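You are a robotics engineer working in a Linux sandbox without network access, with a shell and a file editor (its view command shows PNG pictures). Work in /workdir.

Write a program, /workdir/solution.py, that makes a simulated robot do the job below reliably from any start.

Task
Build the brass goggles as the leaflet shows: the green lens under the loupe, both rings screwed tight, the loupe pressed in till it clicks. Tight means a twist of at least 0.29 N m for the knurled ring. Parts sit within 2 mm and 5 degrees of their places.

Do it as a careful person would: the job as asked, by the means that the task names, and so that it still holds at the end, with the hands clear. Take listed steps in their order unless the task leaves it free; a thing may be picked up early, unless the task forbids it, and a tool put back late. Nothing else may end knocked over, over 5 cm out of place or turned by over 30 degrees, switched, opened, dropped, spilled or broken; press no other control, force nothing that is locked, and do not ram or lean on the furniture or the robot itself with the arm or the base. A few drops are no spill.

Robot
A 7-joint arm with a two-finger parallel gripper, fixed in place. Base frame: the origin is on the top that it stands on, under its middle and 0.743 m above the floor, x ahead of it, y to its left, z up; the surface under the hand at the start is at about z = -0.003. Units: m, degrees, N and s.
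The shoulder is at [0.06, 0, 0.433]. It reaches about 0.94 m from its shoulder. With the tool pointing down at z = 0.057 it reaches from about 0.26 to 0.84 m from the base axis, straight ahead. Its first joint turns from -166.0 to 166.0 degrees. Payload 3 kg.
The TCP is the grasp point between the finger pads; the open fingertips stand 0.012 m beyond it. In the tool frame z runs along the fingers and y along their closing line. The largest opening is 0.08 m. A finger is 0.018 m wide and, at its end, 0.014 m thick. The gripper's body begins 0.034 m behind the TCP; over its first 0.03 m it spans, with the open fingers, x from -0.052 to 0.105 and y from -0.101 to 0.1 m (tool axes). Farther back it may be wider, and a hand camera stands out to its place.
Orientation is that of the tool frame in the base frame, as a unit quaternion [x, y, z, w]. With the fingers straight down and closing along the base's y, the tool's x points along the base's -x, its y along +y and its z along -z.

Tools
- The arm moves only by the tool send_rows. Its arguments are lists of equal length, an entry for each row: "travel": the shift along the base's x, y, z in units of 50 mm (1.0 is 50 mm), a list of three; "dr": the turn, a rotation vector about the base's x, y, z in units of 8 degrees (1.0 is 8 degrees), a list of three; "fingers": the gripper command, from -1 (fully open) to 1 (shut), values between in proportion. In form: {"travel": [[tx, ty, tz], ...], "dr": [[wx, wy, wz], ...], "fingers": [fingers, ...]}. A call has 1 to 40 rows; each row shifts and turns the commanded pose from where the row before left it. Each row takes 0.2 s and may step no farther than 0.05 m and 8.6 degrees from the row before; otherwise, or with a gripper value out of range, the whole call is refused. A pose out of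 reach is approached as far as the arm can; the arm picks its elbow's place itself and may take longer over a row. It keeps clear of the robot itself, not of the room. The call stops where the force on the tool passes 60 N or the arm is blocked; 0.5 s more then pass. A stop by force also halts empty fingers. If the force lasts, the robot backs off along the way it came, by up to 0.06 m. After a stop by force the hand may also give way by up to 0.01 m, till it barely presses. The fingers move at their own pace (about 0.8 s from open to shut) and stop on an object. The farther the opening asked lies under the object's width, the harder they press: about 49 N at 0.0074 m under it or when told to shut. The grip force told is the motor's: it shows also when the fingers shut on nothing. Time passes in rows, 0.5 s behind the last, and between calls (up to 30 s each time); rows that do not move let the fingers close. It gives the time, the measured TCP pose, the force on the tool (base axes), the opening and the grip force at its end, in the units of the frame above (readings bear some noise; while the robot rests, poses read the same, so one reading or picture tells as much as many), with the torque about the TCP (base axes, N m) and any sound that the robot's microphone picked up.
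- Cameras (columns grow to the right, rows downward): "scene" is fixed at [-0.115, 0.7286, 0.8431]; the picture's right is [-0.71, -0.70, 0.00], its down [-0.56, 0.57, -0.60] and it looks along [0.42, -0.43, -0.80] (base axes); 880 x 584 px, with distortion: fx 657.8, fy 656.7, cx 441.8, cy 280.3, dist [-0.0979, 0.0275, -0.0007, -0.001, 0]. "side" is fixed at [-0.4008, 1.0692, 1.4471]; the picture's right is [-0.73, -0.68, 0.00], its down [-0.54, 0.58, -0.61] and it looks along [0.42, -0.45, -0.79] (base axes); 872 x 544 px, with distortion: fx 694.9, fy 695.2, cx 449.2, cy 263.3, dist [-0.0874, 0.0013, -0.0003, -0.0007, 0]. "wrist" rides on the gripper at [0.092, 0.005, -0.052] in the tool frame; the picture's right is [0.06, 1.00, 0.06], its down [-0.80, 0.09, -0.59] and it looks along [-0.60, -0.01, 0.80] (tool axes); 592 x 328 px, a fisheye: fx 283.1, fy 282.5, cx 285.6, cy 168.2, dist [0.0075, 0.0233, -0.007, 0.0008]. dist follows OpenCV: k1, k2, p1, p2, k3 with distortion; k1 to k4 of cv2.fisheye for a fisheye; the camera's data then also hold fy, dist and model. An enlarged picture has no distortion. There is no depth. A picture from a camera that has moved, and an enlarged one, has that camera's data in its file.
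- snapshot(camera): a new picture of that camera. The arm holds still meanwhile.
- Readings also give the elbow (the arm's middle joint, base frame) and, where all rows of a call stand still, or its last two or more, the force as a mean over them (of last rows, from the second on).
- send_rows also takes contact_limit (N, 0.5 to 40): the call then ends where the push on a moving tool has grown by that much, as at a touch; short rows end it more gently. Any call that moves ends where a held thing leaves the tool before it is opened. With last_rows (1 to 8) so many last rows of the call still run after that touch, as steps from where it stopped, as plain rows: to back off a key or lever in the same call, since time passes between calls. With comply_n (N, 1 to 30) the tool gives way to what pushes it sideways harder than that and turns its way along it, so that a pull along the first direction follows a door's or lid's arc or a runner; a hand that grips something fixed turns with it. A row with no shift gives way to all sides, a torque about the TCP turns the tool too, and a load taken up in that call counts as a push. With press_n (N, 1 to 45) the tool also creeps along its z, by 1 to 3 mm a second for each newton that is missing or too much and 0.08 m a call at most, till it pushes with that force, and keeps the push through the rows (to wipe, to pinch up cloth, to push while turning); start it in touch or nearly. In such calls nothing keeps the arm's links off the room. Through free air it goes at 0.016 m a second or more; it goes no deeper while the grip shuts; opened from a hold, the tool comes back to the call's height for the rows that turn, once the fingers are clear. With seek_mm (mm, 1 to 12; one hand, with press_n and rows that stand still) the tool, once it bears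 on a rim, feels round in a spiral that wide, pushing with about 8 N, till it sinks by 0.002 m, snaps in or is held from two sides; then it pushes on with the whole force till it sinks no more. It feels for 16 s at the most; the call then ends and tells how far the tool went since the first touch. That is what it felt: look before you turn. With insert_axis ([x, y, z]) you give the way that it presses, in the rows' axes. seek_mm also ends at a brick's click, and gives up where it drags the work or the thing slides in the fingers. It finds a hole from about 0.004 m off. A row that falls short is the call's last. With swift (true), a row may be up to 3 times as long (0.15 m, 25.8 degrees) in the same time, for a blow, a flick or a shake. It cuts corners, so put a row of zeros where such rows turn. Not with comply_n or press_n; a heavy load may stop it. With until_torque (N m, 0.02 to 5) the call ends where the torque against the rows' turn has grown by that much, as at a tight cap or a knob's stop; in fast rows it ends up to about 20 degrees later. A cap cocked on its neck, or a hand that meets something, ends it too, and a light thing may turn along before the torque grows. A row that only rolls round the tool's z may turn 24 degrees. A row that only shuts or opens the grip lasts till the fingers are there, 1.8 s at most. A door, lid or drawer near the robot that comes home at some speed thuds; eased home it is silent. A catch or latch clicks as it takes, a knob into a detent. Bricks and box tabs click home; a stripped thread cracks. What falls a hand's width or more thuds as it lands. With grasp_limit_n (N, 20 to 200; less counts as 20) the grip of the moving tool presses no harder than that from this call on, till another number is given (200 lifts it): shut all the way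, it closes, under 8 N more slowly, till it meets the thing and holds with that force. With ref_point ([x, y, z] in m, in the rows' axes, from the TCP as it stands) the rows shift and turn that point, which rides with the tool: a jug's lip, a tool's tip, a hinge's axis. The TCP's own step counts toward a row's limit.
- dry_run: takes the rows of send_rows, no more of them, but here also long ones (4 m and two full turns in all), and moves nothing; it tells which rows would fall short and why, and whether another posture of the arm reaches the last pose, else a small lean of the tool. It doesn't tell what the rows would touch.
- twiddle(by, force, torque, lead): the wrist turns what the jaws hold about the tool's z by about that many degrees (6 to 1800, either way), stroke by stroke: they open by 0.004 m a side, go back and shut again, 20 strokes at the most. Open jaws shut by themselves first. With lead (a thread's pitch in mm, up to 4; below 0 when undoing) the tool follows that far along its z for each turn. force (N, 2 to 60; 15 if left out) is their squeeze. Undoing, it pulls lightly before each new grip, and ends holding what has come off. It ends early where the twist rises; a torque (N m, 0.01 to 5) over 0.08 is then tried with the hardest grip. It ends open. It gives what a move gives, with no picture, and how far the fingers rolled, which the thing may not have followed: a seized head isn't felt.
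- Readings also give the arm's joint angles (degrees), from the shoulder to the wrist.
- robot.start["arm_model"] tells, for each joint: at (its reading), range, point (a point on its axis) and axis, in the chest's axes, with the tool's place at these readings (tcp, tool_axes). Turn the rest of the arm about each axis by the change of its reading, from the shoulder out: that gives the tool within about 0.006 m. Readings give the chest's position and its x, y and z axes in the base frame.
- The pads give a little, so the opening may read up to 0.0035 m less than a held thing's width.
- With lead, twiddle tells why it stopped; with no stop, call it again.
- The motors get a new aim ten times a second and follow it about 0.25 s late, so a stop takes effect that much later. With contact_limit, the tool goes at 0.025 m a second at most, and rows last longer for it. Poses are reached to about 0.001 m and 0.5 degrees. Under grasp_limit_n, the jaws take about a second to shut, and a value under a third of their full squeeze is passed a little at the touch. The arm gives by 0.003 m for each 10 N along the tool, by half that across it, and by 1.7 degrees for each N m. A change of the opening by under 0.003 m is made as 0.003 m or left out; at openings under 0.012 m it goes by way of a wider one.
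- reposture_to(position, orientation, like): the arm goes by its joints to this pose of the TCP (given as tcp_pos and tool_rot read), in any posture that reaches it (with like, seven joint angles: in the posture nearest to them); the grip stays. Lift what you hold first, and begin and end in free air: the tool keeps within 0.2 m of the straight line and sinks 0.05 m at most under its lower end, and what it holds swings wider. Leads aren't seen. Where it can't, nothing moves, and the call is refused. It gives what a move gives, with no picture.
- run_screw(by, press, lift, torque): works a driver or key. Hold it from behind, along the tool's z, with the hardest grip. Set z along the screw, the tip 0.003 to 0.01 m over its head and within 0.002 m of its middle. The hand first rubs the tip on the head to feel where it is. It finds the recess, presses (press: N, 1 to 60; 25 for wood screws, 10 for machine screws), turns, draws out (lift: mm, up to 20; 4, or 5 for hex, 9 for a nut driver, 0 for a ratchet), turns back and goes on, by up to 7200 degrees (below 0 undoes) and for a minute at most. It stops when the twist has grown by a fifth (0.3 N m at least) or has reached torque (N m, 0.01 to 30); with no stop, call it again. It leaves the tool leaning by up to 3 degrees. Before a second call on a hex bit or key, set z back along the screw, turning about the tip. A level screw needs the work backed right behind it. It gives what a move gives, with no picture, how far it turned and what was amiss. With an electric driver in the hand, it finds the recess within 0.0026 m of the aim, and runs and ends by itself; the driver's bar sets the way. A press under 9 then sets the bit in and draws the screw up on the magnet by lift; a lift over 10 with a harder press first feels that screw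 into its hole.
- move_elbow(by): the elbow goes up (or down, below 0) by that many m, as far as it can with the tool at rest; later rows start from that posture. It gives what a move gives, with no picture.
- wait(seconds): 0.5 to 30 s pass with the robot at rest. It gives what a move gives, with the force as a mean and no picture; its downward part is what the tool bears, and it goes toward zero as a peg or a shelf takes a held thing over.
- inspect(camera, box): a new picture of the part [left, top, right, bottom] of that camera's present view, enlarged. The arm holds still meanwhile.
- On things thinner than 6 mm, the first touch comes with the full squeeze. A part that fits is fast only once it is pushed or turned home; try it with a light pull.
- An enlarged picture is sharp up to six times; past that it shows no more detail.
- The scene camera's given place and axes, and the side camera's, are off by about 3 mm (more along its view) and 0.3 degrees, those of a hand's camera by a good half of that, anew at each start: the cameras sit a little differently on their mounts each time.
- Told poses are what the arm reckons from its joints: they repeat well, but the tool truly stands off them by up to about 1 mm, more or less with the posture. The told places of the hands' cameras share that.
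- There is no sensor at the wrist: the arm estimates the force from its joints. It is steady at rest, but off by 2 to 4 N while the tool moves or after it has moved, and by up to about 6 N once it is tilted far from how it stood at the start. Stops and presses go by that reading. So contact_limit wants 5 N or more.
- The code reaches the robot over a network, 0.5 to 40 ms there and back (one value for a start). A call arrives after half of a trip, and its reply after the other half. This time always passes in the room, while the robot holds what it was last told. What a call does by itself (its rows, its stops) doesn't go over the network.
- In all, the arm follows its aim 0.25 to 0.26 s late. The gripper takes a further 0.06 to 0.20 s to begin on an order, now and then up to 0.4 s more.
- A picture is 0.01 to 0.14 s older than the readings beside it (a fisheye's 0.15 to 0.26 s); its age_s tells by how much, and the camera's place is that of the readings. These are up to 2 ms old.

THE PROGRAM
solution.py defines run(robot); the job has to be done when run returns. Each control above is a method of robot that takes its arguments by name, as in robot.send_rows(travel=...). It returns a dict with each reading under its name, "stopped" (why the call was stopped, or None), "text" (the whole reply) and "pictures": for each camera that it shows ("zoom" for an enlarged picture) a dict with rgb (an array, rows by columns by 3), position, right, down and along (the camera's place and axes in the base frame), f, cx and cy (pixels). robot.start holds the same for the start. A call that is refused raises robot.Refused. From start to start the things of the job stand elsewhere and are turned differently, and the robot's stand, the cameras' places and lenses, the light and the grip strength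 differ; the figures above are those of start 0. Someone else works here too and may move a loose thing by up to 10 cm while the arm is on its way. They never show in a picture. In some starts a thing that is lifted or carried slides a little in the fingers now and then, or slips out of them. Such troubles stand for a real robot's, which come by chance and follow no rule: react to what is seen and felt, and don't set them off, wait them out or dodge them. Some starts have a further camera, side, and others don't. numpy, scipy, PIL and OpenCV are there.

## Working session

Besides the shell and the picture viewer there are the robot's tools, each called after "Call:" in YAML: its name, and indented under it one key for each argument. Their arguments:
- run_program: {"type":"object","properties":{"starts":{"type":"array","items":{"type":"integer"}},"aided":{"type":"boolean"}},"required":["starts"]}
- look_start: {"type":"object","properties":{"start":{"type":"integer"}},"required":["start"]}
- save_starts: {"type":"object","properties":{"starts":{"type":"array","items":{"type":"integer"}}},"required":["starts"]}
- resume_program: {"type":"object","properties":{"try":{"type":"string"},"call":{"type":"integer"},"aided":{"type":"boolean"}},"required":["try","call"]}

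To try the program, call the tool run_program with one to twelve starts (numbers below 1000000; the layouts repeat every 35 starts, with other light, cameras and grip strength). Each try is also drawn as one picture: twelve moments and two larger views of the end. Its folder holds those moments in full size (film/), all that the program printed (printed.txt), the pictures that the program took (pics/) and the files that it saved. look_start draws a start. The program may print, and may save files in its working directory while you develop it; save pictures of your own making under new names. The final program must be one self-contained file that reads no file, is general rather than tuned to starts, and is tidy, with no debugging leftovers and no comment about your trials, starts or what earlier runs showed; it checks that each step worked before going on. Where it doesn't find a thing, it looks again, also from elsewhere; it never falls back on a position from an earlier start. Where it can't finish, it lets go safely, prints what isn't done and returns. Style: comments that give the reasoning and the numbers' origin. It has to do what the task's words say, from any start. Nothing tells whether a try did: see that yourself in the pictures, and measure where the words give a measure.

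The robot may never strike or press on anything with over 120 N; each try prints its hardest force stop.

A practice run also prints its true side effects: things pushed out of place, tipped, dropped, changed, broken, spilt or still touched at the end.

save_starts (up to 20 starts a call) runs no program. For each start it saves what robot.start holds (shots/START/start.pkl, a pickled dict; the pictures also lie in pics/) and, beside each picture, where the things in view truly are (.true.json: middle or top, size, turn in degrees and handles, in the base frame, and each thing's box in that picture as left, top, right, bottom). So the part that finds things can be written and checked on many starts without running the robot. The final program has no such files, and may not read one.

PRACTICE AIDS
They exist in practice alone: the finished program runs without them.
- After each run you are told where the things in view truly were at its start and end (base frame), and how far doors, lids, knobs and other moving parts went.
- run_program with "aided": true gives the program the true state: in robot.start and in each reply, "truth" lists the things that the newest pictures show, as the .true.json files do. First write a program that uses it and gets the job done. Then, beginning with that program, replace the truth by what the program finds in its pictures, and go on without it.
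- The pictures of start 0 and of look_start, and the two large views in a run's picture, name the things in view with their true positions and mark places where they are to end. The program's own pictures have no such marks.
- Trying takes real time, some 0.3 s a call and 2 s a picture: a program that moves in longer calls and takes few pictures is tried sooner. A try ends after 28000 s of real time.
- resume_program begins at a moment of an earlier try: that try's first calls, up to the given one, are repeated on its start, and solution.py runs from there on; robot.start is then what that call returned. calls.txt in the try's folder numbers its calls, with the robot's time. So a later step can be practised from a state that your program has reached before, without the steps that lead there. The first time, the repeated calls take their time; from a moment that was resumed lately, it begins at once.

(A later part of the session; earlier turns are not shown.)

```bash
cd /workdir && cat src/p7_job.py | head -400
```

```text
# ---------------------------------------------------------------------------------------
# Grips
# ---------------------------------------------------------------------------------------

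# How far over a round part's foot the fingertips take it; half of a lens sinks into its cup.
TIP_HEIGHT = {RED_LENS: 8.9, GREEN_LENS: 8.9, GUARD: 2, RING: 4}


class Pinch:
    """Two opposite sides of a part for the pads to close on, in the part's own frame and mm:
    their distance, the point midway, the possible closing lines, and points of each side."""

    def __init__(self, across, centre, lines, sides):
        self.across, self.centre, self.lines = across, centre, lines
        self.sides = np.array(sides)[..., :3]

    def width(self, thing):
        return self.across * thing.scale


def wall(shape):
    """The pinch across a round part, or across the loupe's knob."""
    low, high, radius = shape.solids[0].figures[:3]
    return Pinch(2 * radius, (low + high) / 2 * Z, circle(1, 0, 24)[:, :3],
                 [segment(low * Z, high * Z, 12)])


# The loupe's lens is in the way of a finger that leans over its knob. From the knob's back to
# the far rim of the lens, though, it can be taken at any lean; and its lens, which stands on
# edge when it lies, can nearly always be reached by its two faces. On its head it offers its peg.
SPAN = Pinch(49.6, (18.9, 0, 42), turn(np.outer(np.add.outer((0, 180), (-12, 0, 12)), Z))[:, :3, 0],
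             [segment((0, 0, 39.2), (0, 0, 48), 8), segment((31.1, 0, 39.6), (31.1, 0, 44.6), 8)])
FACES = Pinch(5, (31.1, 0, 42.1), np.array([Z, -Z]), [circle(11.9, 42.1, 24, (31.1, 0))])
PEG = Pinch(5.9, (0, 0, 5), unit(corners(1, 0)), [segment(Z, PEG_LENGTH * Z, 8)])


def lowest_tips(lean):
    """How near the bench the fingertips' middle may come, in mm: a leaning tip's corner dips."""
    return 1.5 + 9 * np.abs(np.sin(np.radians(lean)))


def round_grips(thing):
    """Tool poses that take an upright round part by its wall, and their costs. In a tight
    place the pads' very edges will do."""
    heading, lean, higher, aside = grid(np.arange(0, 360, 7.5), np.arange(-32, 33, 8), (0, 2.5),
                                        (0, -10, 10))
    height = np.maximum(TIP_HEIGHT[thing.shape] * thing.size, lowest_tips(lean)) + higher
    tips = np.outer(height, Z) + aside[:, None] * turn(np.outer(heading, Z))[:, :3, 0]
    goals = thing.pose @ pose(tips * MM) @ pointing_down(heading, lean) @ pose(-TIP * Z)
    return goals, np.abs(lean) / 6 + higher + np.abs(aside) / 2


def way_in(grips, width):
    """From where the hand goes in to each grip, and the openings that its fingers pass."""
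    return -0.065 * grips[:, :3, 2], (width + 3.5 * MM, width + 9 * MM)


def lowest(tools, parts):
    """How low some balls on the tool come at each of its poses."""
    return (tools[..., 2, :3] @ parts[:, :3].T + tools[..., 2, 3:] - parts[:, 3]).min(-1)


def rests(held, tilt):
    """The two poses over the origin in which the hand can lay a part down at some tilt."""
    if held.shape is LOUPE:
        spins = (-LOUPE_ROLL, LOUPE_ROLL)
    else:
        spins = (-90, 90) - bearing(held.pose[1, :3])       # the closing line lies level
    places = turn(-tilt * Y) @ turn(np.outer(spins, Z)) @ pose(-held.shape.middle * held.scale * Z)
    return np.array([pose(-held.at(place).points()[:, 2].min() * Z) @ place for place in places])


def turning_grips(pilot, thing, pinch, tilt, height=0.0):
    """Grips by which a part, however it lies, can be set down with its axis at some tilt,
    `height` over the bench. For each direction of the fingers the grip with room that has the
    part deepest between the pads is kept; the shallower that is, the more it costs."""
    fingers = np.vstack([finger_balls(pinch.width(thing) + more * MM) for more in (3.5, 9)])
    fingers = fingers[fingers[:, 2] > -15 * MM] + (0, 0, 0, 1.2 * MM)
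    parts = np.vstack([fingers, pilot.hand + (0, 0, 0, 6 * MM)])
    lines = pinch.lines @ thing.pose[:3, :3].T
    offsets = np.column_stack(grid(np.arange(-12, 13), 0, np.arange(-3, 18, 0.6))) * MM
    grips, costs = [thing.pose], [np.inf]
    for line, lean in itertools.product(lines[np.abs(lines[:, 2]) < 0.45], range(-64, 65, 4)):
        level = unit(np.cross(Z, line))
        centred = (pose(thing.point(*pinch.centre), np.c_[level, line, np.cross(level, line)])
                   @ turn(lean * Y))
        held = thing.at(inverse(centred) @ thing.pose)
        x, _, z = np.moveaxis(carried(held.pose, pinch.sides * held.scale)
                              + offsets[:, None, None], -1, 0) / MM
        hold = (np.minimum(9 - np.abs(x), 9 - np.abs(z - 3)) / 5).clip(0, 1).mean(2).min(1)
        tools = centred @ pose(-offsets)
        laid = (rests(held, tilt) @ inverse(held.pose))[:, None] @ pose(-offsets)
        fits = ((hold > 0.1) & (lowest(laid, parts).max(0) > -height)
                & (lowest(tools, parts) > pilot.room.level))
        fits[fits] = pilot.tool_gap(tools[fits], fingers) > 0
        if fits.any():
            grips.append(tools[(fits * hold).argmax()])
            costs.append(1.5 / (fits * hold).max())
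    return np.array(grips), np.array(costs)


# ---------------------------------------------------------------------------------------
# The job
# ---------------------------------------------------------------------------------------

HOVER = 0.022   # how far over the first touch a part is checked, with its seat still in sight

# What goes on each cup, from the bottom up.
STACKS = [("frame", "green lens", "first guard", "first ring"),
          ("frame", "red lens", "second guard", "second ring")]

# Where a round part's foot comes to lie in the frame, how far over that it may first touch, and
# how near it must be before it is let go (mm). A ring comes to lie on the start of its thread,
# near which it is never lifted again, for it would take the frame along. Three turns of 1.5 mm
# pitch then draw it down.
SEAT = {RED_LENS: (LEDGE, 8, 3), GREEN_LENS: (LEDGE, 8, 3), GUARD: (CUP_TOP, 8, 3),
        RING: (37.2, 12, 6)}
TIGHT_FOOT = 32.5
STAND_SEAT = STAND_SOCKET_TOP - PEG_LENGTH

# In N m. Tight is 0.29; a reading scatters by 0.1, and the wrist's friction adds up to 0.25.
SNUG_TWIST, TIGHT_TWIST, AMPLE_TWIST = 0.22, 0.36, 0.55


class Builder:
    """The steps of the job. Each begins from where things are, so it can be tried again."""

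    def __init__(self, robot):
        self.arm, self.things = Arm(robot), {}
        camera = Camera(robot.snapshot(camera="wrist")["pictures"]["wrist"], self.arm.tool)
        self.pilot = Pilot(self.arm, camera, self.things)
        self.scout = Scout(self.arm, camera, self.pilot)
        self.taken = None       # the held part's name, its width, and where the tool took it
        self.twists = {stack[-1]: 0 for stack in STACKS}    # what each ring last stood up to

    def pick(self, name, pinch, goals, costs):
        """Takes a part by the best of the grips, after a last look that it is still there."""
        arm, thing = self.arm, self.things[name]
        width = pinch.width(thing)
        backs, openings = way_in(goals, width)
        index = self.pilot.reach(goals, costs, backs, openings)
        view = self.scout.zoom(thing.middle, 0.045)
        if not self.scout.measure(name, [view], thing, freedom(3, 1, 1, thing.shape is LOUPE)):
            self.scout.lose(name, thing)
            raise Setback(f"the {name} is no longer where it was")
        seen = self.things[name]
        if seen.shifted(thing):
            raise Setback(f"the {name} has shifted")
        goal = pose(seen.middle - thing.middle) @ goals[index]
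        arm.jaws(max(openings))
        if (not arm.line(pose(backs[index] / 8) @ goal, contact_limit=TOUCH)
                or arm.feel(goal) > 2.5 * MM):
            self.scout.lose(name, seen)
            raise Setback(f"the fingers met something on their way to the {name}")
        arm.jaws(0, grasp_limit_n=200 if thing.shape is LOUPE else 35)
        if abs(arm.opening - width) > 2.5 * MM:
            self.scout.lose(name, seen)
            raise Setback(f"the fingers missed the {name}")
        self.taken = name, width, goal
        self.pilot.held = seen.at(inverse(goal) @ self.things.pop(name).pose)
        # A part that is not lying may sit in something, so it is drawn out along its axis.
        arm.shift(0.04 * (seen.pose[:3, 2] if seen.tilt < 45 else Z), speed=0.04)
        self.measure_held()

    def take(self, name, pinch, grips_for):
        """Picks a part; one that lies so that no grip has room is first laid out better."""
        for _ in range(4):
            with contextlib.suppress(NoRoom):
                return self.pick(name, pinch, *grips_for(self.scout.where(name)))
            self.lay_out(name)
        raise Setback(f"the {name} does not come to lie right")

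    def lay_out(self, name):
        """Moves a part to a clear spot, and turns it as near upright as the hand can. That is
        by a quarter turn at most, so one that is upside down goes by way of its edge."""
        thing = self.scout.where(name)
        if thing.shape is LOUPE:
            # From its head it only has to be leant well over, and then settles on its side.
            ways = [(pinch, 90) for pinch in (FACES, SPAN, wall(LOUPE))]
            ways += [(PEG, tilt) for tilt in (120, 135, HEADSTAND_TILT)]
        else:
            ways = [(wall(thing.shape), tilt) for tilt in (0, 90, 97, 180)]
        for pinch, tilt in ways:
            with contextlib.suppress(NoRoom):
                self.pick(name, pinch, *turning_grips(self.pilot, thing, pinch, tilt))
            if self.pilot.held:
                return self.put_down(tilt)
        return self.drag(name)

    def drag(self, name):
        """Slides a part that is too hemmed in for a proper grip toward the open bench. Any bit
        of it between the fingertips will do for that, so the hand may stand as it fits."""
        arm, pilot, thing, opening = self.arm, self.pilot, self.things[name], 0.025
        bits = carried(thing.pose, thing.shape.core * thing.scale)
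        spots = np.unique((bits * (1, 1, 0) / 0.007).round(), axis=0) * 0.007
        spot, heading, lean = grid(range(len(spots)), np.arange(0, 360, 15), (-30, -15, 0, 15, 30))
        tips = spots[spot] + np.outer(thing.points()[:, 2].min() + lowest_tips(lean) * MM, Z)
        goals = pose(tips) @ pointing_down(heading, lean) @ pose(-TIP * Z)
        costs = np.abs(lean) / 10 + (length(tips - thing.middle) / 0.015) ** 2
        goal = goals[pilot.reach(goals, costs, 0.065 * Z, [opening])]
        arm.jaws(opening)
        if arm.feel(goal) < 4 * MM:
            arm.jaws(0, grasp_limit_n=20)
            self.scout.lose(name, thing)        # it is no obstacle to itself
            load = np.c_[carried(inverse(goal), bits), np.zeros(len(bits))]
            parts = np.vstack([pilot.hand, finger_balls(opening), load])
            # Straight ways in 24 directions, each as far as it stays free.
            ways = np.multiply.outer(np.arange(0.02, 0.16, 0.01), circle(1, 0, 24)[:, :3])
            blocked = np.cumsum([pilot.tool_gap(pose(shifts) @ goal, parts, -1) < 0
                                 for shifts in ways], 0).ravel()
            ways = ways.reshape(-1, 3)
            arm.shift(ways[np.argmin(self.scout.crowding(thing.middle + ways) + 100 * blocked)],
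                      contact_limit=TOUCH)
            self.things[name] = thing.at(arm.tool @ inverse(goal) @ thing.pose)
            arm.jaws(opening)
        self.let_go()
        self.scout.look_again(name)

    def put_down(self, tilt):
        """Lays the held part on a clear spot; on its side, so that its next grip has room."""
        pilot, held = self.pilot, self.pilot.held
        spots, costs = self.scout.clear_spots()
        way, spot, heading = grid((0, 1), range(len(spots)), np.arange(0, 360, 20))
        places = pose(spots[spot]) @ turn(np.outer(heading, Z))
        # A little chance keeps a part from being laid down in the same awkward way twice.
        costs = costs[spot] + 2 * RANDOM.random(len(spot))
        pinch, height = (SPAN, STAND_SEAT) if held.shape is LOUPE else (wall(held.shape), 0)
        for side, rest in enumerate(rests(held, 90)) if tilt else ():
            grips, holds = turning_grips(pilot, held.at(places[0] @ rest), pinch, 0,
                                         height * held.scale)
            grips = places[way == side] @ inverse(places[0]) @ grips[holds.argmin()]
            later = pilot.weigh(grips, holds.min(), *way_in(grips, pinch.width(held)))[0]
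            costs[way == side] += later.clip(0, 40)
        # The loupe's far end would jar on the bench like a lever, so it is let go just above.
        places = pose(3 * MM * (held.shape is LOUPE) * Z) @ places
        self.lower(None, places @ rests(held, tilt)[way], costs, 2 * MM, 5 * MM)
        self.let_go()
        self.scout.look_again(self.taken[0])

    def measure_held(self):
        """Sees how the part lies in the fingers now; it may have slid."""
        held = self.pilot.held
        guess, loupe = held.at(self.arm.tool @ held.pose), held.shape is LOUPE
        view = self.scout.zoom(guess.middle, 0.055 if loupe else 0.04)
        if visible_edges(view, guess, ())[0].sum() < 70:
            return      # the fingers hide it, so that a fit would be worse than none
        for spread in (freedom(2, 2, 4, 4 * loupe), freedom(4, 4, 10, 10 * loupe)):
            share, seen = fit([view], guess, spread, tries=16)
            if share > FOUND:
                self.pilot.held = seen.at(inverse(view.tool) @ seen.pose)
                return
        raise Setback(f"the {self.taken[0]} is not in the fingers as it was taken")

    def lower(self, base, seats, costs, depth, allowance):
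        """Lowers the held part into the best of the seats. It may touch `depth` above the seat
        and must get within `allowance` of it. The part and the thing that it goes onto, its
        base, are measured from one pose of the arm, so that the arm's own errors cancel."""
        arm, pilot, scout = self.arm, self.pilot, self.scout
        sure = base == "frame"      # the rings may hide the frame, but its jig keeps it in place
        for _ in range(6):
            planned = seats @ inverse(pilot.held.pose)
            index = pilot.reach(planned, costs, (depth + HOVER) * Z)
            if base:
                before, point = self.things[base], seats[index, :3, 3]
                view = scout.zoom(point, 0.05)
                seen = scout.measure(base, [view], before, freedom(1.5, 0.5, 0, 0.5))
                if self.things[base].shifted(before):       # one view is too little to trust that
                    seen, self.things[base] = False, before
                doubt = not (seen or sure)
                if doubt and scout.look_again(base).shifted(before):
                    raise Setback(f"the {base} has shifted")
                seats = pose(self.things[base].point(*before.local(point)) - point) @ seats
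                if doubt:
                    sure = True
                    continue
            self.measure_held()
            goal = seats[index] @ inverse(pilot.held.pose)
            if (length((goal - planned[index])[:3, 3]) > 4 * MM
                    or length(turn_between(goal, planned[index])) > 4):
                continue
            if arm.line(pose((depth + 3 * MM) * Z) @ goal, contact_limit=TOUCH):
                if arm.feel(pose(-MM * Z) @ goal) > allowance + MM and base:
                    arm.wiggle()
                if (arm.tool - goal)[2, 3] < allowance:
                    return
            arm.line(pose((depth + HOVER) * Z) @ goal, 0.03)
        raise Setback(f"the {self.taken[0]} does not go into its seat")

    def let_go(self):
        """Opens a little, rises clear, and only then opens wide."""
        arm, held = self.arm, self.pilot.held
        if held:
            self.things[self.taken[0]], self.pilot.held = held.at(arm.tool @ held.pose), None
        arm.jaws(max(arm.asked, arm.opening + 10 * MM * (arm.asked == 0)))
        if arm.tool[2, 3] < 0.1:
            arm.shift(0.05 * Z)
        arm.jaws(FULL_OPENING)

    def lies_at(self, name, seat, within):
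        """Whether a part, as last seen, stands upright at a point of the frame (in its mm)."""
        thing = self.scout.where(name)
        off = self.things["frame"].local(thing.pose[:3, 3]) - seat
        return max(length(off[:2]), abs(off[2])) < within and thing.tilt < 3.5

    def view_seat(self, seat, count):
        """Close views of a point of the frame. They also tell how the frame lies now, for it
        has a little play in its jig."""
        frame = self.things["frame"]
        views = self.scout.close_views(frame.point(*seat) + 0.012 * Z, 0.055, count)
        self.scout.measure("frame", views, frame, freedom(1, 0.4, 0, 1))
        return views

    def check(self, name, seat, within):
        """Looks whether a part that was let go sits in its seat; in doubt, from more sides."""
        for count in (2, 4):
            views = self.view_seat(seat, count)
            found = self.scout.measure(name, views, self.things[name],
                                       freedom(1.5, 1.5, 3, 2 * (name == "loupe")))
            if found and self.lies_at(name, seat, within):
                return
        if not found:
            self.scout.lose(name, self.things[name])
        raise Setback(f"the {name} does not sit right")

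    def survey(self):
        self.arm.jaws(FULL_OPENING)
        self.arm.shift(max(0.37 - self.arm.tool[2, 3], 0) * Z, speed=0.15)
        self.scout.take_stock()

    def uncover(self, name):
        """Takes away what lies on a part: the loupe to its stand, and the later parts of its
        own stack to a clear spot."""
        way_up = self.things[name].points() + np.linspace(0, 0.03, 7)[:, None, None] * Z
        over = [key for key, thing in self.things.items() if thing.distance(way_up).min() < 3 * MM]
        if "loupe" in over:
            self.stand_loupe()
        stack = STACKS[name in STACKS[1]]
        for later in stack[:stack.index(name):-1]:
            if later in over:
                self.lay_out(later)

    def make_room(self):
        """Moves out any part that the hand could hardly get at once the cups are built up."""
        frame, things = self.things["frame"], self.things
        rings = {cup: Thing(RING, pose(frame.point(*cup, CUP_TOP)), frame.size) for cup in CUPS}
        for name in STACKS[0][1:] + STACKS[1][1:]:
            thing = self.scout.where(name)
            if frame.distance(thing.middle) < 0.1:
                pinch, (grips, costs) = wall(thing.shape), round_grips(thing)
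                things.update(rings)
                later = self.pilot.weigh(grips, costs, *way_in(grips, pinch.width(thing)))[0]
                for cup in CUPS:
                    del things[cup]
                if np.isfinite(later).sum() < 10:
                    self.uncover(name)
                    with contextlib.suppress(NoRoom):
                        self.pick(name, pinch, grips, costs)
                    if self.pilot.held:
                        self.put_down(0)

    def mount(self, name, cup, within=1.5):
        """Sets a lens, a guard or a ring on one of the cups, unless it sits there already."""
        shape, base = SHAPES[name], STACKS[cup][STACKS[cup].index(name) - 1]
        foot, depth, allowance = SEAT[shape]
        seat = np.r_[CUPS[cup], foot]
        if self.lies_at(name, seat, within):
            return
        # The part beneath may have come off again; a few mm are only the frame's play in its jig.
        if base != "frame":
            self.mount(base, cup, 8)
        self.uncover(name)
        self.take(name, wall(shape), round_grips)
        # A part has to pass over the one beneath it, which has a little play on its cup.
        frame = self.things["frame"]
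        point = frame.point(*seat)
        if base != "frame":
            point[:2] = self.things[base].middle[:2]
        # A guard's spokes go along the strap, as on the leaflet. Leaning fingers would meet the
        # cup before a lens is right down, so they may let it slide the last bit.
        spin, short = grid(np.arange(0, 360, 60 if shape is GUARD else 10), (0, 1.5, 3, 4.5))
        seats = pose(point + np.outer(short, Z) * MM, frame.pose[:3, :3]) @ turn(np.outer(spin, Z))
        self.lower(base, seats, 2 * short, depth * frame.scale, allowance * MM)
        self.let_go()
        self.check(name, seat, 1.5)

    def tighten(self, opening, enough):
        """Turns the ring on in small steps with the hardest grip; its seat stiffens by only
        0.05 N m a degree. Tells the twist reached, over what the wrist reads when it turns
        nothing; only the mean of three steps counts, or one less twice its scatter."""
        arm = self.arm
        idle = np.mean([arm.roll(1) for _ in range(5)])
        arm.jaws(0, grasp_limit_n=200)
        twists, reached = [0, 0], 0
        while reached < enough and len(twists) < 16:
            twists.append(arm.roll(2) - idle)
            reached = max(reached, np.mean(twists[-3:]), twists[-1] - 0.2)
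        arm.jaws(opening)
        return reached
```

```bash
cd /workdir && cat src/p7_job.py | tail -n +401; cat dev/dbg.py; cat dev/b.sh
```

```text
    def screw_down(self, name, first, stroke, opening):
        """Turns a ring clockwise, stroke by stroke from the first pose, and tells whether it
        got tight. A light grip runs it down, so that it cannot be driven hard into its seat."""
        arm, rolled, snug = self.arm, 0, self.twists[name] > SNUG_TWIST
        while rolled < 5 * 360:
            arm.line(first)
            if snug:
                # Where the pads slide short of an ample twist, two tight turns are the proof.
                enough = TIGHT_TWIST if self.twists[name] >= TIGHT_TWIST else AMPLE_TWIST
                self.twists[name] = self.tighten(opening, enough)
                if self.twists[name] >= enough:
                    return True
                snug = self.twists[name] > SNUG_TWIST
            else:
                arm.jaws(0, grasp_limit_n=20)
                if abs(arm.opening - wall(RING).width(self.things[name])) > 2.5 * MM:
                    return False
                free = arm.line(first @ turn(stroke * Z), until_torque=0.35)
                snug = not free or arm.torque[2] > SNUG_TWIST or rolled > 3 * 360
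                arm.jaws(opening)
            rolled += max(length(turn_between(first, arm.tool)), 10)
        return False

    def screw_on(self, name, cup):
        """Sets a ring on its thread, runs it down, and draws it tight."""
        arm, pilot, tight = self.arm, self.pilot, np.r_[CUPS[cup], TIGHT_FOOT]
        if not self.lies_at(name, tight + 2 * Z, 4.2):          # not on its thread yet
            self.mount(name, cup)
        frame, ring = self.things["frame"], self.things[name]
        # The gap between the rings is 24 mm, so the 14 mm fingers may open only a little.
        opening = wall(RING).width(ring) + 5 * MM
        # At this height the pads bear on the ring all its way down.
        centre = frame.point(*CUPS[cup], TIGHT_FOOT + TIP_HEIGHT[RING]) + TIP * Z
        goals = pose(centre) @ pointing_down(np.arange(0, 360, 10), 0)
        room = pilot.roll_room(goals, pilot.weigh(goals, 0, 0.04 * Z, [opening])[1])
        costs = np.where(room > 10, 500 / (room + 1), np.inf)      # about the strokes needed
        index = pilot.reach(goals, costs, 0.04 * Z, [opening])
        arm.jaws(opening + 2 * MM)
        if not arm.line(goals[index], 0.02, contact_limit=TOUCH):
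            self.scout.lose(name, ring)
            raise Setback(f"the fingers met something on their way to the {name}")
        arm.jaws(opening)
        first = goals[index] @ turn(-room[index] * Z)
        done = self.screw_down(name, first, 2 * room[index], opening)
        self.let_go()
        self.things[name] = ring.at(pose(frame.point(*tight)))
        self.check(name, tight, 1.5)
        if not done:
            raise Setback(f"the {name} is not tight")

    def try_rings(self):
        """Makes sure that neither ring has worked loose, before the loupe bars the way."""
        for cup, stack in enumerate(STACKS):
            with contextlib.suppress(NoRoom):
                self.screw_on(stack[-1], cup)

    def plugging_grips(self, pinch, seats, easy_lean):
        """Grips on the loupe, costed also by how well it can then be plugged into one of the
        seats: with room for the arm, with little lean, and not seen end-on by the camera."""
        loupe, pilot = self.things["loupe"], self.pilot
        grips, costs = turning_grips(pilot, loupe, pinch, 0, seats[0, 2, 3] - pilot.room.level)
        axes = loupe.pose[:3, 2] @ grips[:, :3, :3]
        costs += ((angle_between(axes, -Z) / easy_lean) ** 2
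                  + 8 * (axes @ unit(self.scout.camera.mount[:3, 3])) ** 4)
        return grips, np.min([pilot.weigh(seat @ inverse(loupe.pose) @ grips, costs, 0.033 * Z,
                                          [pinch.width(loupe) + more for more in (0, 0.01)])[0]
                              for seat in seats], 0)

    def stand_loupe(self):
        """The loupe lies on its side, but must be held from above to go into the frame; its
        stand holds it upright while the hand changes its grip."""
        if self.scout.where("loupe").tilt < 25:
            return
        stand = self.scout.where("stand")
        seats = (stand.pose @ pose(STAND_SEAT * stand.scale * Z)
                 @ turn(np.outer((45, 135, 225, 315), Z)))      # the square peg fits four ways
        self.take("loupe", SPAN, lambda _: self.plugging_grips(SPAN, seats, 45))
        self.lower("stand", seats, 0, PEG_LENGTH * stand.scale, 4 * MM)
        self.let_go()
        if self.scout.look_again("loupe").tilt > 25:
            raise Setback("the loupe does not stand in its stand")

    def press(self, most):
        """Pushes down in steps of 5 N until something clicks, giving way to any push sideways:
        the arm yields by 0.3 mm a newton along the tool and by half that across it."""
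        arm = self.arm
        first, floor = arm.force * (1, 1, 0), arm.tool[2, 3] - 7 * MM
        for _ in range(16):
            if arm.clicked or arm.force[2] > most or arm.tool[2, 3] < floor:
                break
            arm.shift((arm.force - first) * (0.1, 0.1, 0) * MM - 1.5 * MM * Z)
        arm.line(arm.tool)

    def fit_loupe(self):
        """Plugs the loupe into the frame, with its lens over the green one."""
        arm, scale = self.arm, self.things["frame"].scale
        seat = np.r_[SOCKET_AT, SOCKET_TOP - PEG_LENGTH]
        if not self.lies_at("loupe", seat, 4):
            self.stand_loupe()
            self.view_seat(seat, 3)
            seats = self.things["frame"].pose @ pose(seat * scale) @ turn([225 * Z])
            self.pick("loupe", wall(LOUPE), *self.plugging_grips(wall(LOUPE), seats, 8))
            arm.clicked = False
            self.lower("frame", seats, 0, PEG_LENGTH * scale, 5 * MM)
            self.press(25)                      # more would slide the knob through the pads
            self.let_go()
        if not arm.clicked:
            top = self.things["loupe"].point(0, 0, LOUPE_LENGTH)
            goals = pose(top + (TIP + 4 * MM) * Z) @ pointing_down(np.arange(0, 360, 15), 0)
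            arm.jaws(0)
            goal = goals[self.pilot.reach(goals, 0, 0.02 * Z)]
            arm.line(pose(-8 * MM * Z) @ goal, 0.01, contact_limit=TOUCH)
            self.press(48)                      # push fits take up to 42 N; the arm stops at 60
            self.let_go()
        self.check("loupe", seat, 1.2)
        if not arm.clicked:
            raise Setback("the loupe has not clicked")

    def put_back(self):
        """Lowers the held part to where it came from, or failing that where it is. One that
        came off the frame would only be in the way there again, and goes to a clear spot."""
        arm, pilot, origin = self.arm, self.pilot, self.taken[2]
        if pilot.held.shape in ROUND and self.things["frame"].distance(origin[:3, 3]) < 0.03:
            with contextlib.suppress(NoRoom):
                self.put_down(0)
        if pilot.held:
            with contextlib.suppress(NoRoom):
                pilot.reach((pose(0.03 * Z) @ origin)[None], 0)
            arm.shift((origin - arm.aim)[2, 3] * Z, speed=0.015, contact_limit=TOUCH)

    def recover(self):
        """Frees the hand after a setback."""
        arm, pilot = self.arm, self.pilot
        arm.rest()
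        if pilot.held and arm.opening > self.taken[1] - 3 * MM:
            with contextlib.suppress(Setback):
                self.put_back()
        if pilot.held:
            self.scout.lose(self.taken[0], pilot.held.at(arm.tool @ pilot.held.pose))
            pilot.held = None
        with contextlib.suppress(Setback):
            self.let_go()

    def withdraw(self):
        next(self.scout.viewpoints(self.things["frame"].middle, 0.3, 1))

    def steps(self):
        """The leaflet's steps in order, each as (title, method, its arguments)."""
        return [("find the kit", self.survey),
                ("make room round the frame", self.make_room),
                ("set the green lens in its cup", self.mount, "green lens", 0),
                ("set the red lens in its cup", self.mount, "red lens", 1),
                ("put a guard over the green lens", self.mount, "first guard", 0),
                ("put a guard over the red lens", self.mount, "second guard", 1),
                ("screw a ring over the green lens", self.screw_on, "first ring", 0),
                ("screw a ring over the red lens", self.screw_on, "second ring", 1),
                ("stand the loupe up", self.stand_loupe),
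                ("try both rings again", self.try_rings),
                ("click the loupe in", self.fit_loupe),
                ("take the hand away", self.withdraw)]

    def build(self):
        """Takes the steps one by one; a step that keeps failing ends the job."""
        steps = self.steps()
        for index, (_, step, *arguments) in enumerate(steps):
            reasons = []
            while len(reasons) < 10 and max(map(reasons.count, reasons), default=0) < 4:
                self.pilot.whim = 2 * len(reasons)
                try:
                    step(*arguments)
                    break
                except Exception as setback:    # whatever it was, the hand must come free safely
                    reasons.append(str(setback))
                    self.recover()
            else:
                print(f"Stopped because {reasons[-1]}. Not done:",
                      "; ".join(title for title, *_ in steps[index:]))
                return
        print("The goggles are built.")


def run(robot):
    Builder(robot).build()

# ---- development only -------------------------------------------------------------
import sys, pickle, time, traceback, os
np.set_printoptions(suppress=True,precision=1,linewidth=220)
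class DBG: out=None; fits=[]; n=0; rec=[]; t0=time.time(); calls=0; weigh=None; pilot=None; cam=None
def log(*a):
    if DBG.out: print('%4d %3d'%(time.time()-DBG.t0,DBG.calls),*a,file=DBG.out,flush=True)
def _draw(view,things,others=()):
    im=view.rgb[:,:,::-1].astype(np.uint8).copy()
    for t in things:
        for u in visible_edges(view,t,others)[2]: cv2.circle(im,(int(u[0]*16),int(u[1]*16)),14,(255,255,0),-1,cv2.LINE_AA,4)
    return im
def tstr(t): return '%s %s tilt%.1f yaw%.1f'%(t.shape.name,t.pose[:3,3]/MM,angle_between(t.pose[:3,2],Z),bearing(t.pose[:3,0]))
_fit=fit
def fit(views,guess,spread,others=(),*a,**k):
    share,t=_fit(views,guess,spread,others,*a,**k); DBG.n+=1; DBG.best=max(getattr(DBG,'best',0),share)
    log('FIT#%d %.2f'%(DBG.n,share),tstr(t),'d',(t.middle-guess.middle)/MM,'r',turn_between(guess.pose,t.pose),'s%.3f'%t.size)
    for i,v in enumerate(views): cv2.imwrite('f%03d_%d.jpg'%(DBG.n,i),_draw(v,[t],others),[1,85])
    return share,t
_meas=Scout.measure
def _m(self,name,*a,**k):
    DBG.best=0; r=_meas(self,name,*a,**k); log('MEAS',bool(r),'%.2f'%DBG.best,name); return r
Scout.measure=_m
_pl=plausible
def plausible(*a):
    r=_pl(*a)
    if not r: log('IMPLAUSIBLE',tstr(a[1]))
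    return r
_cal=calibrate
def calibrate(camera,*a):
    share,t=_cal(camera,*a); log('CAL %.2f'%share,tstr(t),'s%.4f'%t.size,camera.error[:3,3]/MM,10*turn_between(pose(),camera.error)); return share,t
_search=search
def search(views,plan,shape,*a,**k):
    G=_search(views,plan,shape,*a,**k); log('SEARCH',shape.name,' '.join('%.2f%s'%(s,(g.middle/MM).astype(int)) for s,g in G[:4]))
    t=getattr(plan,'tint',None)
    if t is not None: cv2.imwrite('plan%d.jpg'%DBG.calls,(np.exp(np.dstack([-t[...,1],0*t[...,0],t[...,0]]))*110).clip(0,255).astype(np.uint8))
    return G
_room=Room.__init__
def _r(self,hub,level,cloud,*a):
    _room(self,hub,level,cloud,*a); im=cv2.applyColorMap((np.sqrt(self.heights.clip(0)/.35)*255).clip(0,255).astype(np.uint8),cv2.COLORMAP_TURBO)
    for t in (DBG.pilot.things.values() if DBG.pilot else ()):
        ij=((carried(t.pose,t.shape.edges[:,:3]*t.scale)-self.corner)/self.CELL).round().astype(int); im[ij[:,0],ij[:,1]]=255
    cv2.imwrite('room.png',im); pickle.dump((hub,level,cloud,*a),open('room.pkl','wb')); log('ROOM',len(cloud))
Room.__init__=_r
_weigh=Pilot.weigh
def _w(self,goals,*a,**k):
    DBG.pilot=self; DBG.weigh=(goals,*a); t=time.time(); r=_weigh(self,goals,*a,**k); c=r[0]; i=c.argmin()
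    if len(goals)>1: log('weigh %d ok %d best %.1f tilt %.0f q'%(len(goals),np.isfinite(c).sum(),c[i],angle_between(goals[i,:3,2],-Z)),r[1][i].astype(int),'%.1fs'%(time.time()-t))
    return r
Pilot.weigh=_w
def _state():
    p=DBG.pilot; f=lambda t:t and (t.shape.name,t.pose,t.size)
    return dict(things={k:f(t) for k,t in p.things.items()},held=f(p.held),posture=p.arm.posture,opening=p.arm.opening,err=DBG.cam.error,cast=DBG.scout.cast,weigh=DBG.weigh)
def _sb(self,*a):
    Exception.__init__(self,*a)
    if DBG.pilot and DBG.pilot.things: log('SETBACK',*a); pickle.dump(_state(),open('sb%d.pkl'%DBG.calls,'wb'))
def _wrapstep(n):
    g=getattr(Builder,n)
    def f(self,*a):
        DBG.cam=self.scout.camera; DBG.scout=self.scout; DBG.pilot=self.pilot; log('STEP',n,*a); pickle.dump(_state(),open('st%d.pkl'%DBG.calls,'wb')); return g(self,*a)
    setattr(Builder,n,f)
for _n in('survey','mount','screw_on','stand_loupe','fit_loupe','withdraw','lay_out','make_room','put_down','drag'): _wrapstep(_n)
_lies=Builder.lies_at
def _l(self,name,seat,within):
    r=_lies(self,name,seat,within); off=self.things['frame'].local(self.things[name].pose[:3,3])-seat
    if length(off)<15: log('AT',name,r,off,'tilt%.1f'%angle_between(self.things[name].pose[:3,2],Z))
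    return r
Builder.lies_at=_l
Setback.__init__=_sb
_rec=Builder.recover
def _rc(self):
    e=sys.exc_info()[1]
    if not isinstance(e,Setback): log('BUG',traceback.format_exc())
    return _rec(self)
Builder.recover=_rc
_ti=Builder.tighten
def _t(self,*a):
    r=_ti(self,*a); log('TWIST %.2f'%r); return r
Builder.tighten=_t
class Proxy:
    def __init__(s,r): s.r=r; s.start=r.start; s.Refused=r.Refused
    def __getattr__(s,name):
        def f(**k):
            try: r=getattr(s.r,name)(**k)
            except s.Refused as e: log('REFUSED',name,e); pickle.dump((name,k,str(e)),DBG.rec); raise
            DBG.calls+=1; pickle.dump((name,k,dict(r,pictures={a:dict(p,rgb=cv2.imencode('.png',p['rgb'])[1]) for a,p in (r.get('pictures') or {}).items()})),DBG.rec); DBG.rec.flush()
            if name in('send_rows','twiddle','reposture_to') and (name!='reposture_to' or r['stopped'] or DBG.pilot.held):
                extra={a:b for a,b in r.items() if a not in('text','pictures','truth','tcp_pos','tool_rot','force','wrist_torque','gripper_width','finger_force','joint angles','elbow','chest position','chest axes','time_s','mean force') and b is not None and not a.startswith(('joints al','stopped in'))}
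                log(name[:4],'t%.0f'%r['time_s'],('%s r%.0f'%(np.sum(k['travel'],0)*50,np.sum(k['dr'],0)[2]*8)) if 'travel' in k else '',{a:b for a,b in k.items() if np.isscalar(b)} or '','p',np.array(r['tcp_pos'])/MM,'F',r['force'],'Tz',r['wrist_torque'][2],'w%.1f/%.0f'%(r['gripper_width']/MM,r['finger_force']),('heard\': \''+extra.pop('heard')+"'" if 'heard' in extra else ''),str(extra).replace('the force on the tool changed by as much as was asked','TOUCH').split('; the commanded')[0][:150] if extra else '')
            return r
        return f
_run=run
def run(robot):
    DBG.out=open('out.txt','w'); DBG.rec=open('rec.pkl','wb'); pickle.dump(dict(start=robot.start,rec=[]),DBG.rec)
    try: _run(Proxy(robot))
    except Exception: log(traceback.format_exc()); print('CRASH')
    log('END rss',__import__('resource').getrusage(0).ru_maxrss//1024,'cpu %d'%time.process_time())
#!/bin/bash
cd /workdir; cat src/p*.py "$@" dev/dbg.py > solution.py; python3 -c "import solution"
```

```bash
cd /workdir && cat src/p5_pilot.py | head -50; cat src/p6_scout.py
```

```text
class Room:
    """The furniture as a map of heights, and the distance from it throughout the arm's reach."""
    CELL, RADIUS, CEILING = 7 * MM, 1.05, 0.62

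    def __init__(self, hub, level, cloud, lengthwise=X):
        self.level, self.marks = level, cKDTree(cloud[:, :2])
        steps = np.arange(-self.RADIUS, self.RADIUS, self.CELL)
        self.corner = hub + (steps[0], steps[0], level)
        cells = hub[:2] + np.column_stack(grid(steps, steps)).reshape(len(steps), -1, 2)
        heights = np.full(cells.shape[:2], -1.0)
        cloud = cloud[(cloud[:, 2] > level + 0.022) & (length((cloud - hub)[:, :2]) < 1)]
        indices = np.round((cloud - self.corner)[:, :2] / self.CELL).astype(int)
        np.maximum.at(heights, tuple(indices.T), cloud[:, 2])
        heights = np.maximum(ndimage.grey_closing(heights, 4),
                             self.leaflet_and_wall(cells, cloud, lengthwise))
        # On the robot's own plate stand the arm's column and, behind it, a pole.
        heights[length(cells - hub[:2]) < 0.08] = 0.45
        heights[length(cells - (-0.16, 0.17)) < 0.05] = self.CEILING
        self.heights = heights
        # Layer by layer; a byte holds whole mm up to 140, which is as far as anything looks.
        self.field = np.full((int(self.CEILING / self.CELL) + 1, *heights.shape), 140, np.uint8)
        for layer in range(len(self.field)):
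            across = cells_from(heights >= level + (layer - 0.5) * self.CELL).clip(0, 20)
            for up, above in enumerate(self.field[layer:layer + 20]):
                above[:] = np.minimum(above, np.sqrt(across ** 2 + up ** 2) * self.CELL / MM + 0.5)

    def leaflet_and_wall(self, cells, cloud, lengthwise):
        """Blank paper and plaster have no edges, so the leaflet's slope is drawn through its
        print, and the wall is put up behind its ridge. The leaflet may stand askew, but the jig
        is screwed down `lengthwise` to the bench, and so along the wall to within 6 degrees."""
        tall, sheet = cloud[cloud[:, 2] > self.level + 0.09], []
        for trio in RANDOM.choice(tall, (300, 3)) if len(tall) else ():
            normal = unit(np.cross(*(trio[1:] - trio[0])))
            near = tall[np.abs((tall - trio[0]) @ normal) < 4 * MM]
            if 0.25 < abs(normal[2]) < 0.75 and len(near) > len(sheet):
                sheet = near
        if len(sheet) < 100:
            return -1
        centre = sheet.mean(0)
        normal = np.linalg.eigh(np.cov(sheet.T))[1][:, 0]
        slope = -normal[:2] / normal[2]
        sideways = unit(slope[::-1] * (1, -1))
        first, last = np.percentile(sheet[:, :2] @ sideways, (0.5, 99.5)) + (-0.02, 0.02)
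        ridge = np.percentile(sheet[:, 2], 99.5) + 0.015
        plane = centre[2] + (cells - centre[:2]) @ slope
        paper = np.where((cells @ sideways > first) & (cells @ sideways < last), plane, -1)
        askew = wrapped(bearing(lengthwise) - bearing(sideways), 180)
        askew = np.tan(np.radians(askew - np.clip(askew, -6, 6)))


# ---------------------------------------------------------------------------------------
# Finding things
# ---------------------------------------------------------------------------------------

SHAPES = {"frame": FRAME, "stand": STAND, "green lens": GREEN_LENS, "red lens": RED_LENS,
          "first ring": RING, "second ring": RING, "first guard": GUARD, "second guard": GUARD,
          "loupe": LOUPE}
REACH = 0.92    # no part farther from the first axis could be taken
FOUND = 0.55    # a right fit finds some 0.8 of a thing's edges, a wrong one under 0.45


class Scout:
    """Looks for things with the hand camera and keeps their poses up to date."""

    def __init__(self, arm, camera, pilot):
        self.arm, self.camera, self.pilot, self.things = arm, camera, pilot, pilot.things
        self.last_seen = {}
        self.cloud = None       # points on the edges of the furniture
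        self.cast = None        # the tint that grey has in the pictures
        self.bench = None       # the part of the bench that is known to bear things

    def photo(self):
        self.arm.rest()
        picture = self.arm.robot.snapshot(camera="wrist")["pictures"]["wrist"]
        return View(self.camera, self.camera.straightened(picture), self.arm.opening)

    def zoom(self, point, radius):
        self.arm.rest()
        box = self.camera.box(self.arm.tool, point, radius)
        picture = self.arm.robot.inspect(camera="wrist", box=box)["pictures"]["zoom"]
        return View(self.camera, picture, self.arm.opening)

    def viewpoints(self, point, distance, count):
        """Stops at so many places, well apart, from which the camera has a point in sight. The
        line of sight is 30 degrees off the fingers' direction, where they hide nothing."""
        heading, lean, farther = grid(np.arange(0, 360, 15), (-20, -5, 10, 25), (1, 1.25, 1.6))
        focus = self.camera.mount[:3, 3] + np.outer(distance * farther, carried(turn(-30 * Y), Z))
        goals = pose(point) @ pointing_down(heading, lean) @ pose(-focus)
        sights = (goals @ self.camera.mount)[:, :3, 3] - point
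        costs = (lean / 20) ** 2 + 6 * (farther - 1)
        for _ in range(count):
            index = self.pilot.reach(goals, costs)
            yield
            costs = costs + 10 * unease(angle_between(sights, sights[index]), 70)

    def close_views(self, point, radius, count):
        return [self.zoom(point, radius)
                for _ in self.viewpoints(point, max(0.145, 2.5 * radius), count)]

    def sweep(self):
        """Plain pictures of the whole bench from two arcs round the arm's first axis. The arcs
        lie above the leaflet (0.3 high) and short of the wall; the fixed camera, which is
        aimed at the work, tells on which side of the robot the bench is."""
        scene, hub = self.arm.robot.start["pictures"]["scene"], self.pilot.hub
        sight = np.divide(scene["along"], -scene["along"][2])
        middle = bearing(scene["position"] + scene["position"][2] * sight - hub)
        bearings = middle + np.linspace(-65, 80, 9)
        here = bearing(self.arm.tool[:3, 3] - hub)
        if wrapped(here - bearings.mean()) > 0:
            bearings = bearings[::-1]
        views = []
        for azimuth, (radius, height, lean) in itertools.product(bearings, ((0.3, 0.37, 25),
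                                                                           (0.42, 0.45, 10))):
            goal = (pose(hub) @ turn(azimuth * Z) @ pose((radius, 0, height))
                    @ pointing_down(180, lean))
            with contextlib.suppress(Setback):          # the robot's pole may be in the way
                self.pilot.reach(goal[None], 0)
                views.append(self.photo())
        if len(views) < 4:
            raise Setback("the camera cannot be swept over the bench")
        return views

    def others(self, *names):
        return [thing for key, thing in self.things.items() if key not in names]

    def measure(self, name, views, guess, spread, tries=12):
        """Notes a thing's exact pose if the views show it near the guess; tells if they do."""
        others = self.others(name, "jig")       # the jig's model is too coarse to hide anything
        if self.pilot.held:
            others.append(self.pilot.held.at(self.arm.tool @ self.pilot.held.pose))
        share, thing = fit(views, guess, spread, others, tries)
        if thing.shape in (GUARD, RING):        # upside down they look much the same
            share, thing = max((share, thing), fit(views, thing.flipped(), spread, others, 3),
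                               key=lambda result: result[0])
        elif thing.shape in ROUND and thing.tilt > 90:     # a lens has two equal faces
            thing = thing.flipped()
        if share < FOUND or not plausible(views, thing, others):
            return False
        if thing.shape is GUARD:
            places = thing.pose @ turn(np.outer(np.arange(-30, 30), Z))
            thing = thing.at(places[outline_scores(views, SPOKES, places, thing.size, MM).argmax()])
        self.things[name] = thing
        return True

    def guesses(self, name, views, plan, thorough=False, among=False):
        """The likeliest places of a thing. The edges of known things would mislead the search,
        so they are left out; right `among` them, the thing is told apart by its colour."""
        shape, known = SHAPES[name], self.others(name)
        views = [view.only(shape, self.cast) if among else view.without(known) for view in views]
        spread = freedom(2, 3, 10, 8) if thorough or shape is LOUPE else freedom(2, 1, 0, 3)
        guesses = search(views, plan, shape, self.things["frame"].size, spread, known,
                         12 if thorough or shape is LOUPE else 4, thorough)
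        return [guess for guess in guesses if length(guess[1].middle - self.pilot.hub) < REACH][:5]

    def confirm(self, name, guess):
        """Looks closely at a guess, and notes the thing if it is there or lies anyhow near by."""
        try:
            views = self.close_views(guess.middle, 0.06, 3)
        except Setback:
            return False
        spread = freedom(3, 3, 8, 6)
        if self.measure(name, views, guess, spread, 4):
            return True
        plan = Plan(self.on_bench(guess.middle), 0.055)
        return any(self.measure(name, views, other, spread, 3) for among in (False, True)
                   for score, other in self.guesses(name, views, plan, True, among) if score > 0.3)

    def on_bench(self, point):
        return np.r_[point[:2], self.pilot.room.level]

    def lose(self, name, thing):
        self.things.pop(name, None)
        self.last_seen[name] = thing

    def where(self, name):
        """A thing as last seen. One that is missing is sought round where it last was, and
        then all over the bench."""
        if name not in self.things:
            if not any(self.confirm(name, guess) for guess in self.seek(name)):
                raise Setback(f"the {name} is nowhere to be seen")
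            self.map_room(self.cloud, self.things["frame"], self.pilot.room.level)
        return self.things[name]

    def look_again(self, name):
        """Where a thing that was just let go has come to lie."""
        if not self.confirm(name, self.things[name]):
            self.lose(name, self.things[name])
        return self.where(name)

    def seek(self, name):
        """Yields places at which a missing thing is worth a close look, the likeliest first."""
        if name in self.last_seen:
            last = self.last_seen[name]
            centre = self.on_bench(last.middle)
            views = [self.photo() for _ in self.viewpoints(centre, 0.3, 3)]
            guesses = self.guesses(name, views, ColourPlan(centre, 0.25, views))
            # The jig and the stand have the parts' own colours, so they are searched regardless.
            hideouts = [last.middle]
            hideouts += [self.things["jig"].point(x, 0, 35) for x in (-95, -35, 35, 95)]
            hideouts += [thing.point(0, 0, 30) for thing in self.others() if thing.shape is STAND]
            guesses += [(0.52 - 1.5 * length((point - centre)[:2]),
                         last.at(pose(point - last.middle) @ last.pose)) for point in hideouts]
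            guesses.sort(key=lambda guess: -guess[0])
            yield from (guess for score, guess in guesses if score > 0.3)
        views = self.sweep()
        guesses = self.guesses(name, views, ColourPlan(self.on_bench(self.pilot.hub), REACH, views))
        yield from (guess for score, guess in guesses if score > 0.3)

    def map_room(self, cloud, frame, level):
        """Maps the furniture. Points over the known things are left out, and so are the thinly
        strewn false points that gather round them."""
        known = np.vstack([self.pilot.hub] + [np.vstack([thing.middle, thing.points()])
                                              for thing in self.others()])
        away = cKDTree(known[:, :2]).query(cloud[:, :2])[0]
        company = cKDTree(cloud).query_ball_point(cloud, 0.02, return_length=True)
        self.cloud = cloud[(away > np.where(company < 12, 0.06, 0.012))
                           & (PLATE.distance(cloud) > 0.02)]
        self.pilot.room = Room(self.pilot.hub, level, self.cloud, frame.pose[:3, 0])

    def gauge_frame(self, guess):
        """Measures the frame, and with it the kit's size, the bench's level and the camera's
        error; tells whether the guess was the frame."""
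        pads, views = [], []
        # Only views from different distances tell the frame's size from the camera's tilt.
        for _ in itertools.chain(*(self.viewpoints(guess.middle, far, 3) for far in (0.34, 0.17))):
            views.append(self.zoom(guess.middle, 0.08))
            pads = pads or [self.zoom(carried(self.arm.tool, side * 0.045 * Y), 0.02)
                            for side in (-1, 1)]
        calibrate(self.camera, pads, [], guess)
        # Only the socket tells the frame's two ends apart.
        fits = [fit(views, guess.at(guess.pose @ turn(half * Z)), freedom(3, 4, 0, 1.5, 0.015))
                for half in (0, 180)]
        share, frame = calibrate(self.camera, pads, views, max(fits, key=lambda one: one[0])[1])
        self.things.update(frame=frame, jig=Thing(JIG, frame.pose, frame.size))
        return share > 0.45

    def take_stock(self):
        """Maps the bench and finds the frame, the loupe's stand and the parts."""
        views = self.sweep()
        plan = ColourPlan(self.pilot.hub - 3 * MM * Z, REACH, views)
        guesses = search(views, plan, FRAME, 1, freedom(3, 4, 0, 3, 0.04))
        if not guesses:
            raise Setback("the goggle frame is nowhere to be seen")
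        likeliest = guesses[0][1]
        self.map_room(edge_cloud(views), likeliest, likeliest.pose[2, 3])
        if not any(self.gauge_frame(guess) for _, guess in guesses):
            raise Setback("the goggle frame is nowhere to be seen")
        # With the camera's error known, the same pictures give a truer map.
        level = self.things["frame"].pose[2, 3]
        plan = ColourPlan(self.pilot.hub + level * Z, REACH, views)
        self.cast = plan.cast
        for name in list(SHAPES)[1:]:
            for score, guess in self.guesses(name, views, plan):
                if guess.shape in ROUND and guess.tilt < 5 and score > 0.7:
                    self.things[name] = guess
                if name in self.things or self.confirm(name, guess):
                    break
        self.map_room(edge_cloud(views), self.things["frame"], level)
        self.bench = Delaunay(np.vstack([self.pilot.hub, *map(Thing.points, self.others())])[:, :2])

    def crowding(self, spots):
        """A cost for a part to lie at each spot: for things near it, and for an awkward reach."""
        gaps = np.min([self.pilot.room.marks.query(spots[:, :2])[0]]
                      + [thing.distance(spots) for thing in (PLATE, *self.others())], 0)
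        return 15 * unease(gaps, 0.12) + ((length(spots - self.pilot.hub) - 0.48) / 0.15) ** 2

    def clear_spots(self):
        """The least crowded spots on the bench, and their costs."""
        steps = np.arange(-REACH, REACH, 0.03)
        spots = self.on_bench(self.pilot.hub) + np.column_stack(grid(steps, steps, 0))
        spots = spots[self.bench.find_simplex(spots[:, :2]) >= 0]
        costs = self.crowding(spots)
        best = costs.argsort()[:20]
        return spots[best], costs[best]
```

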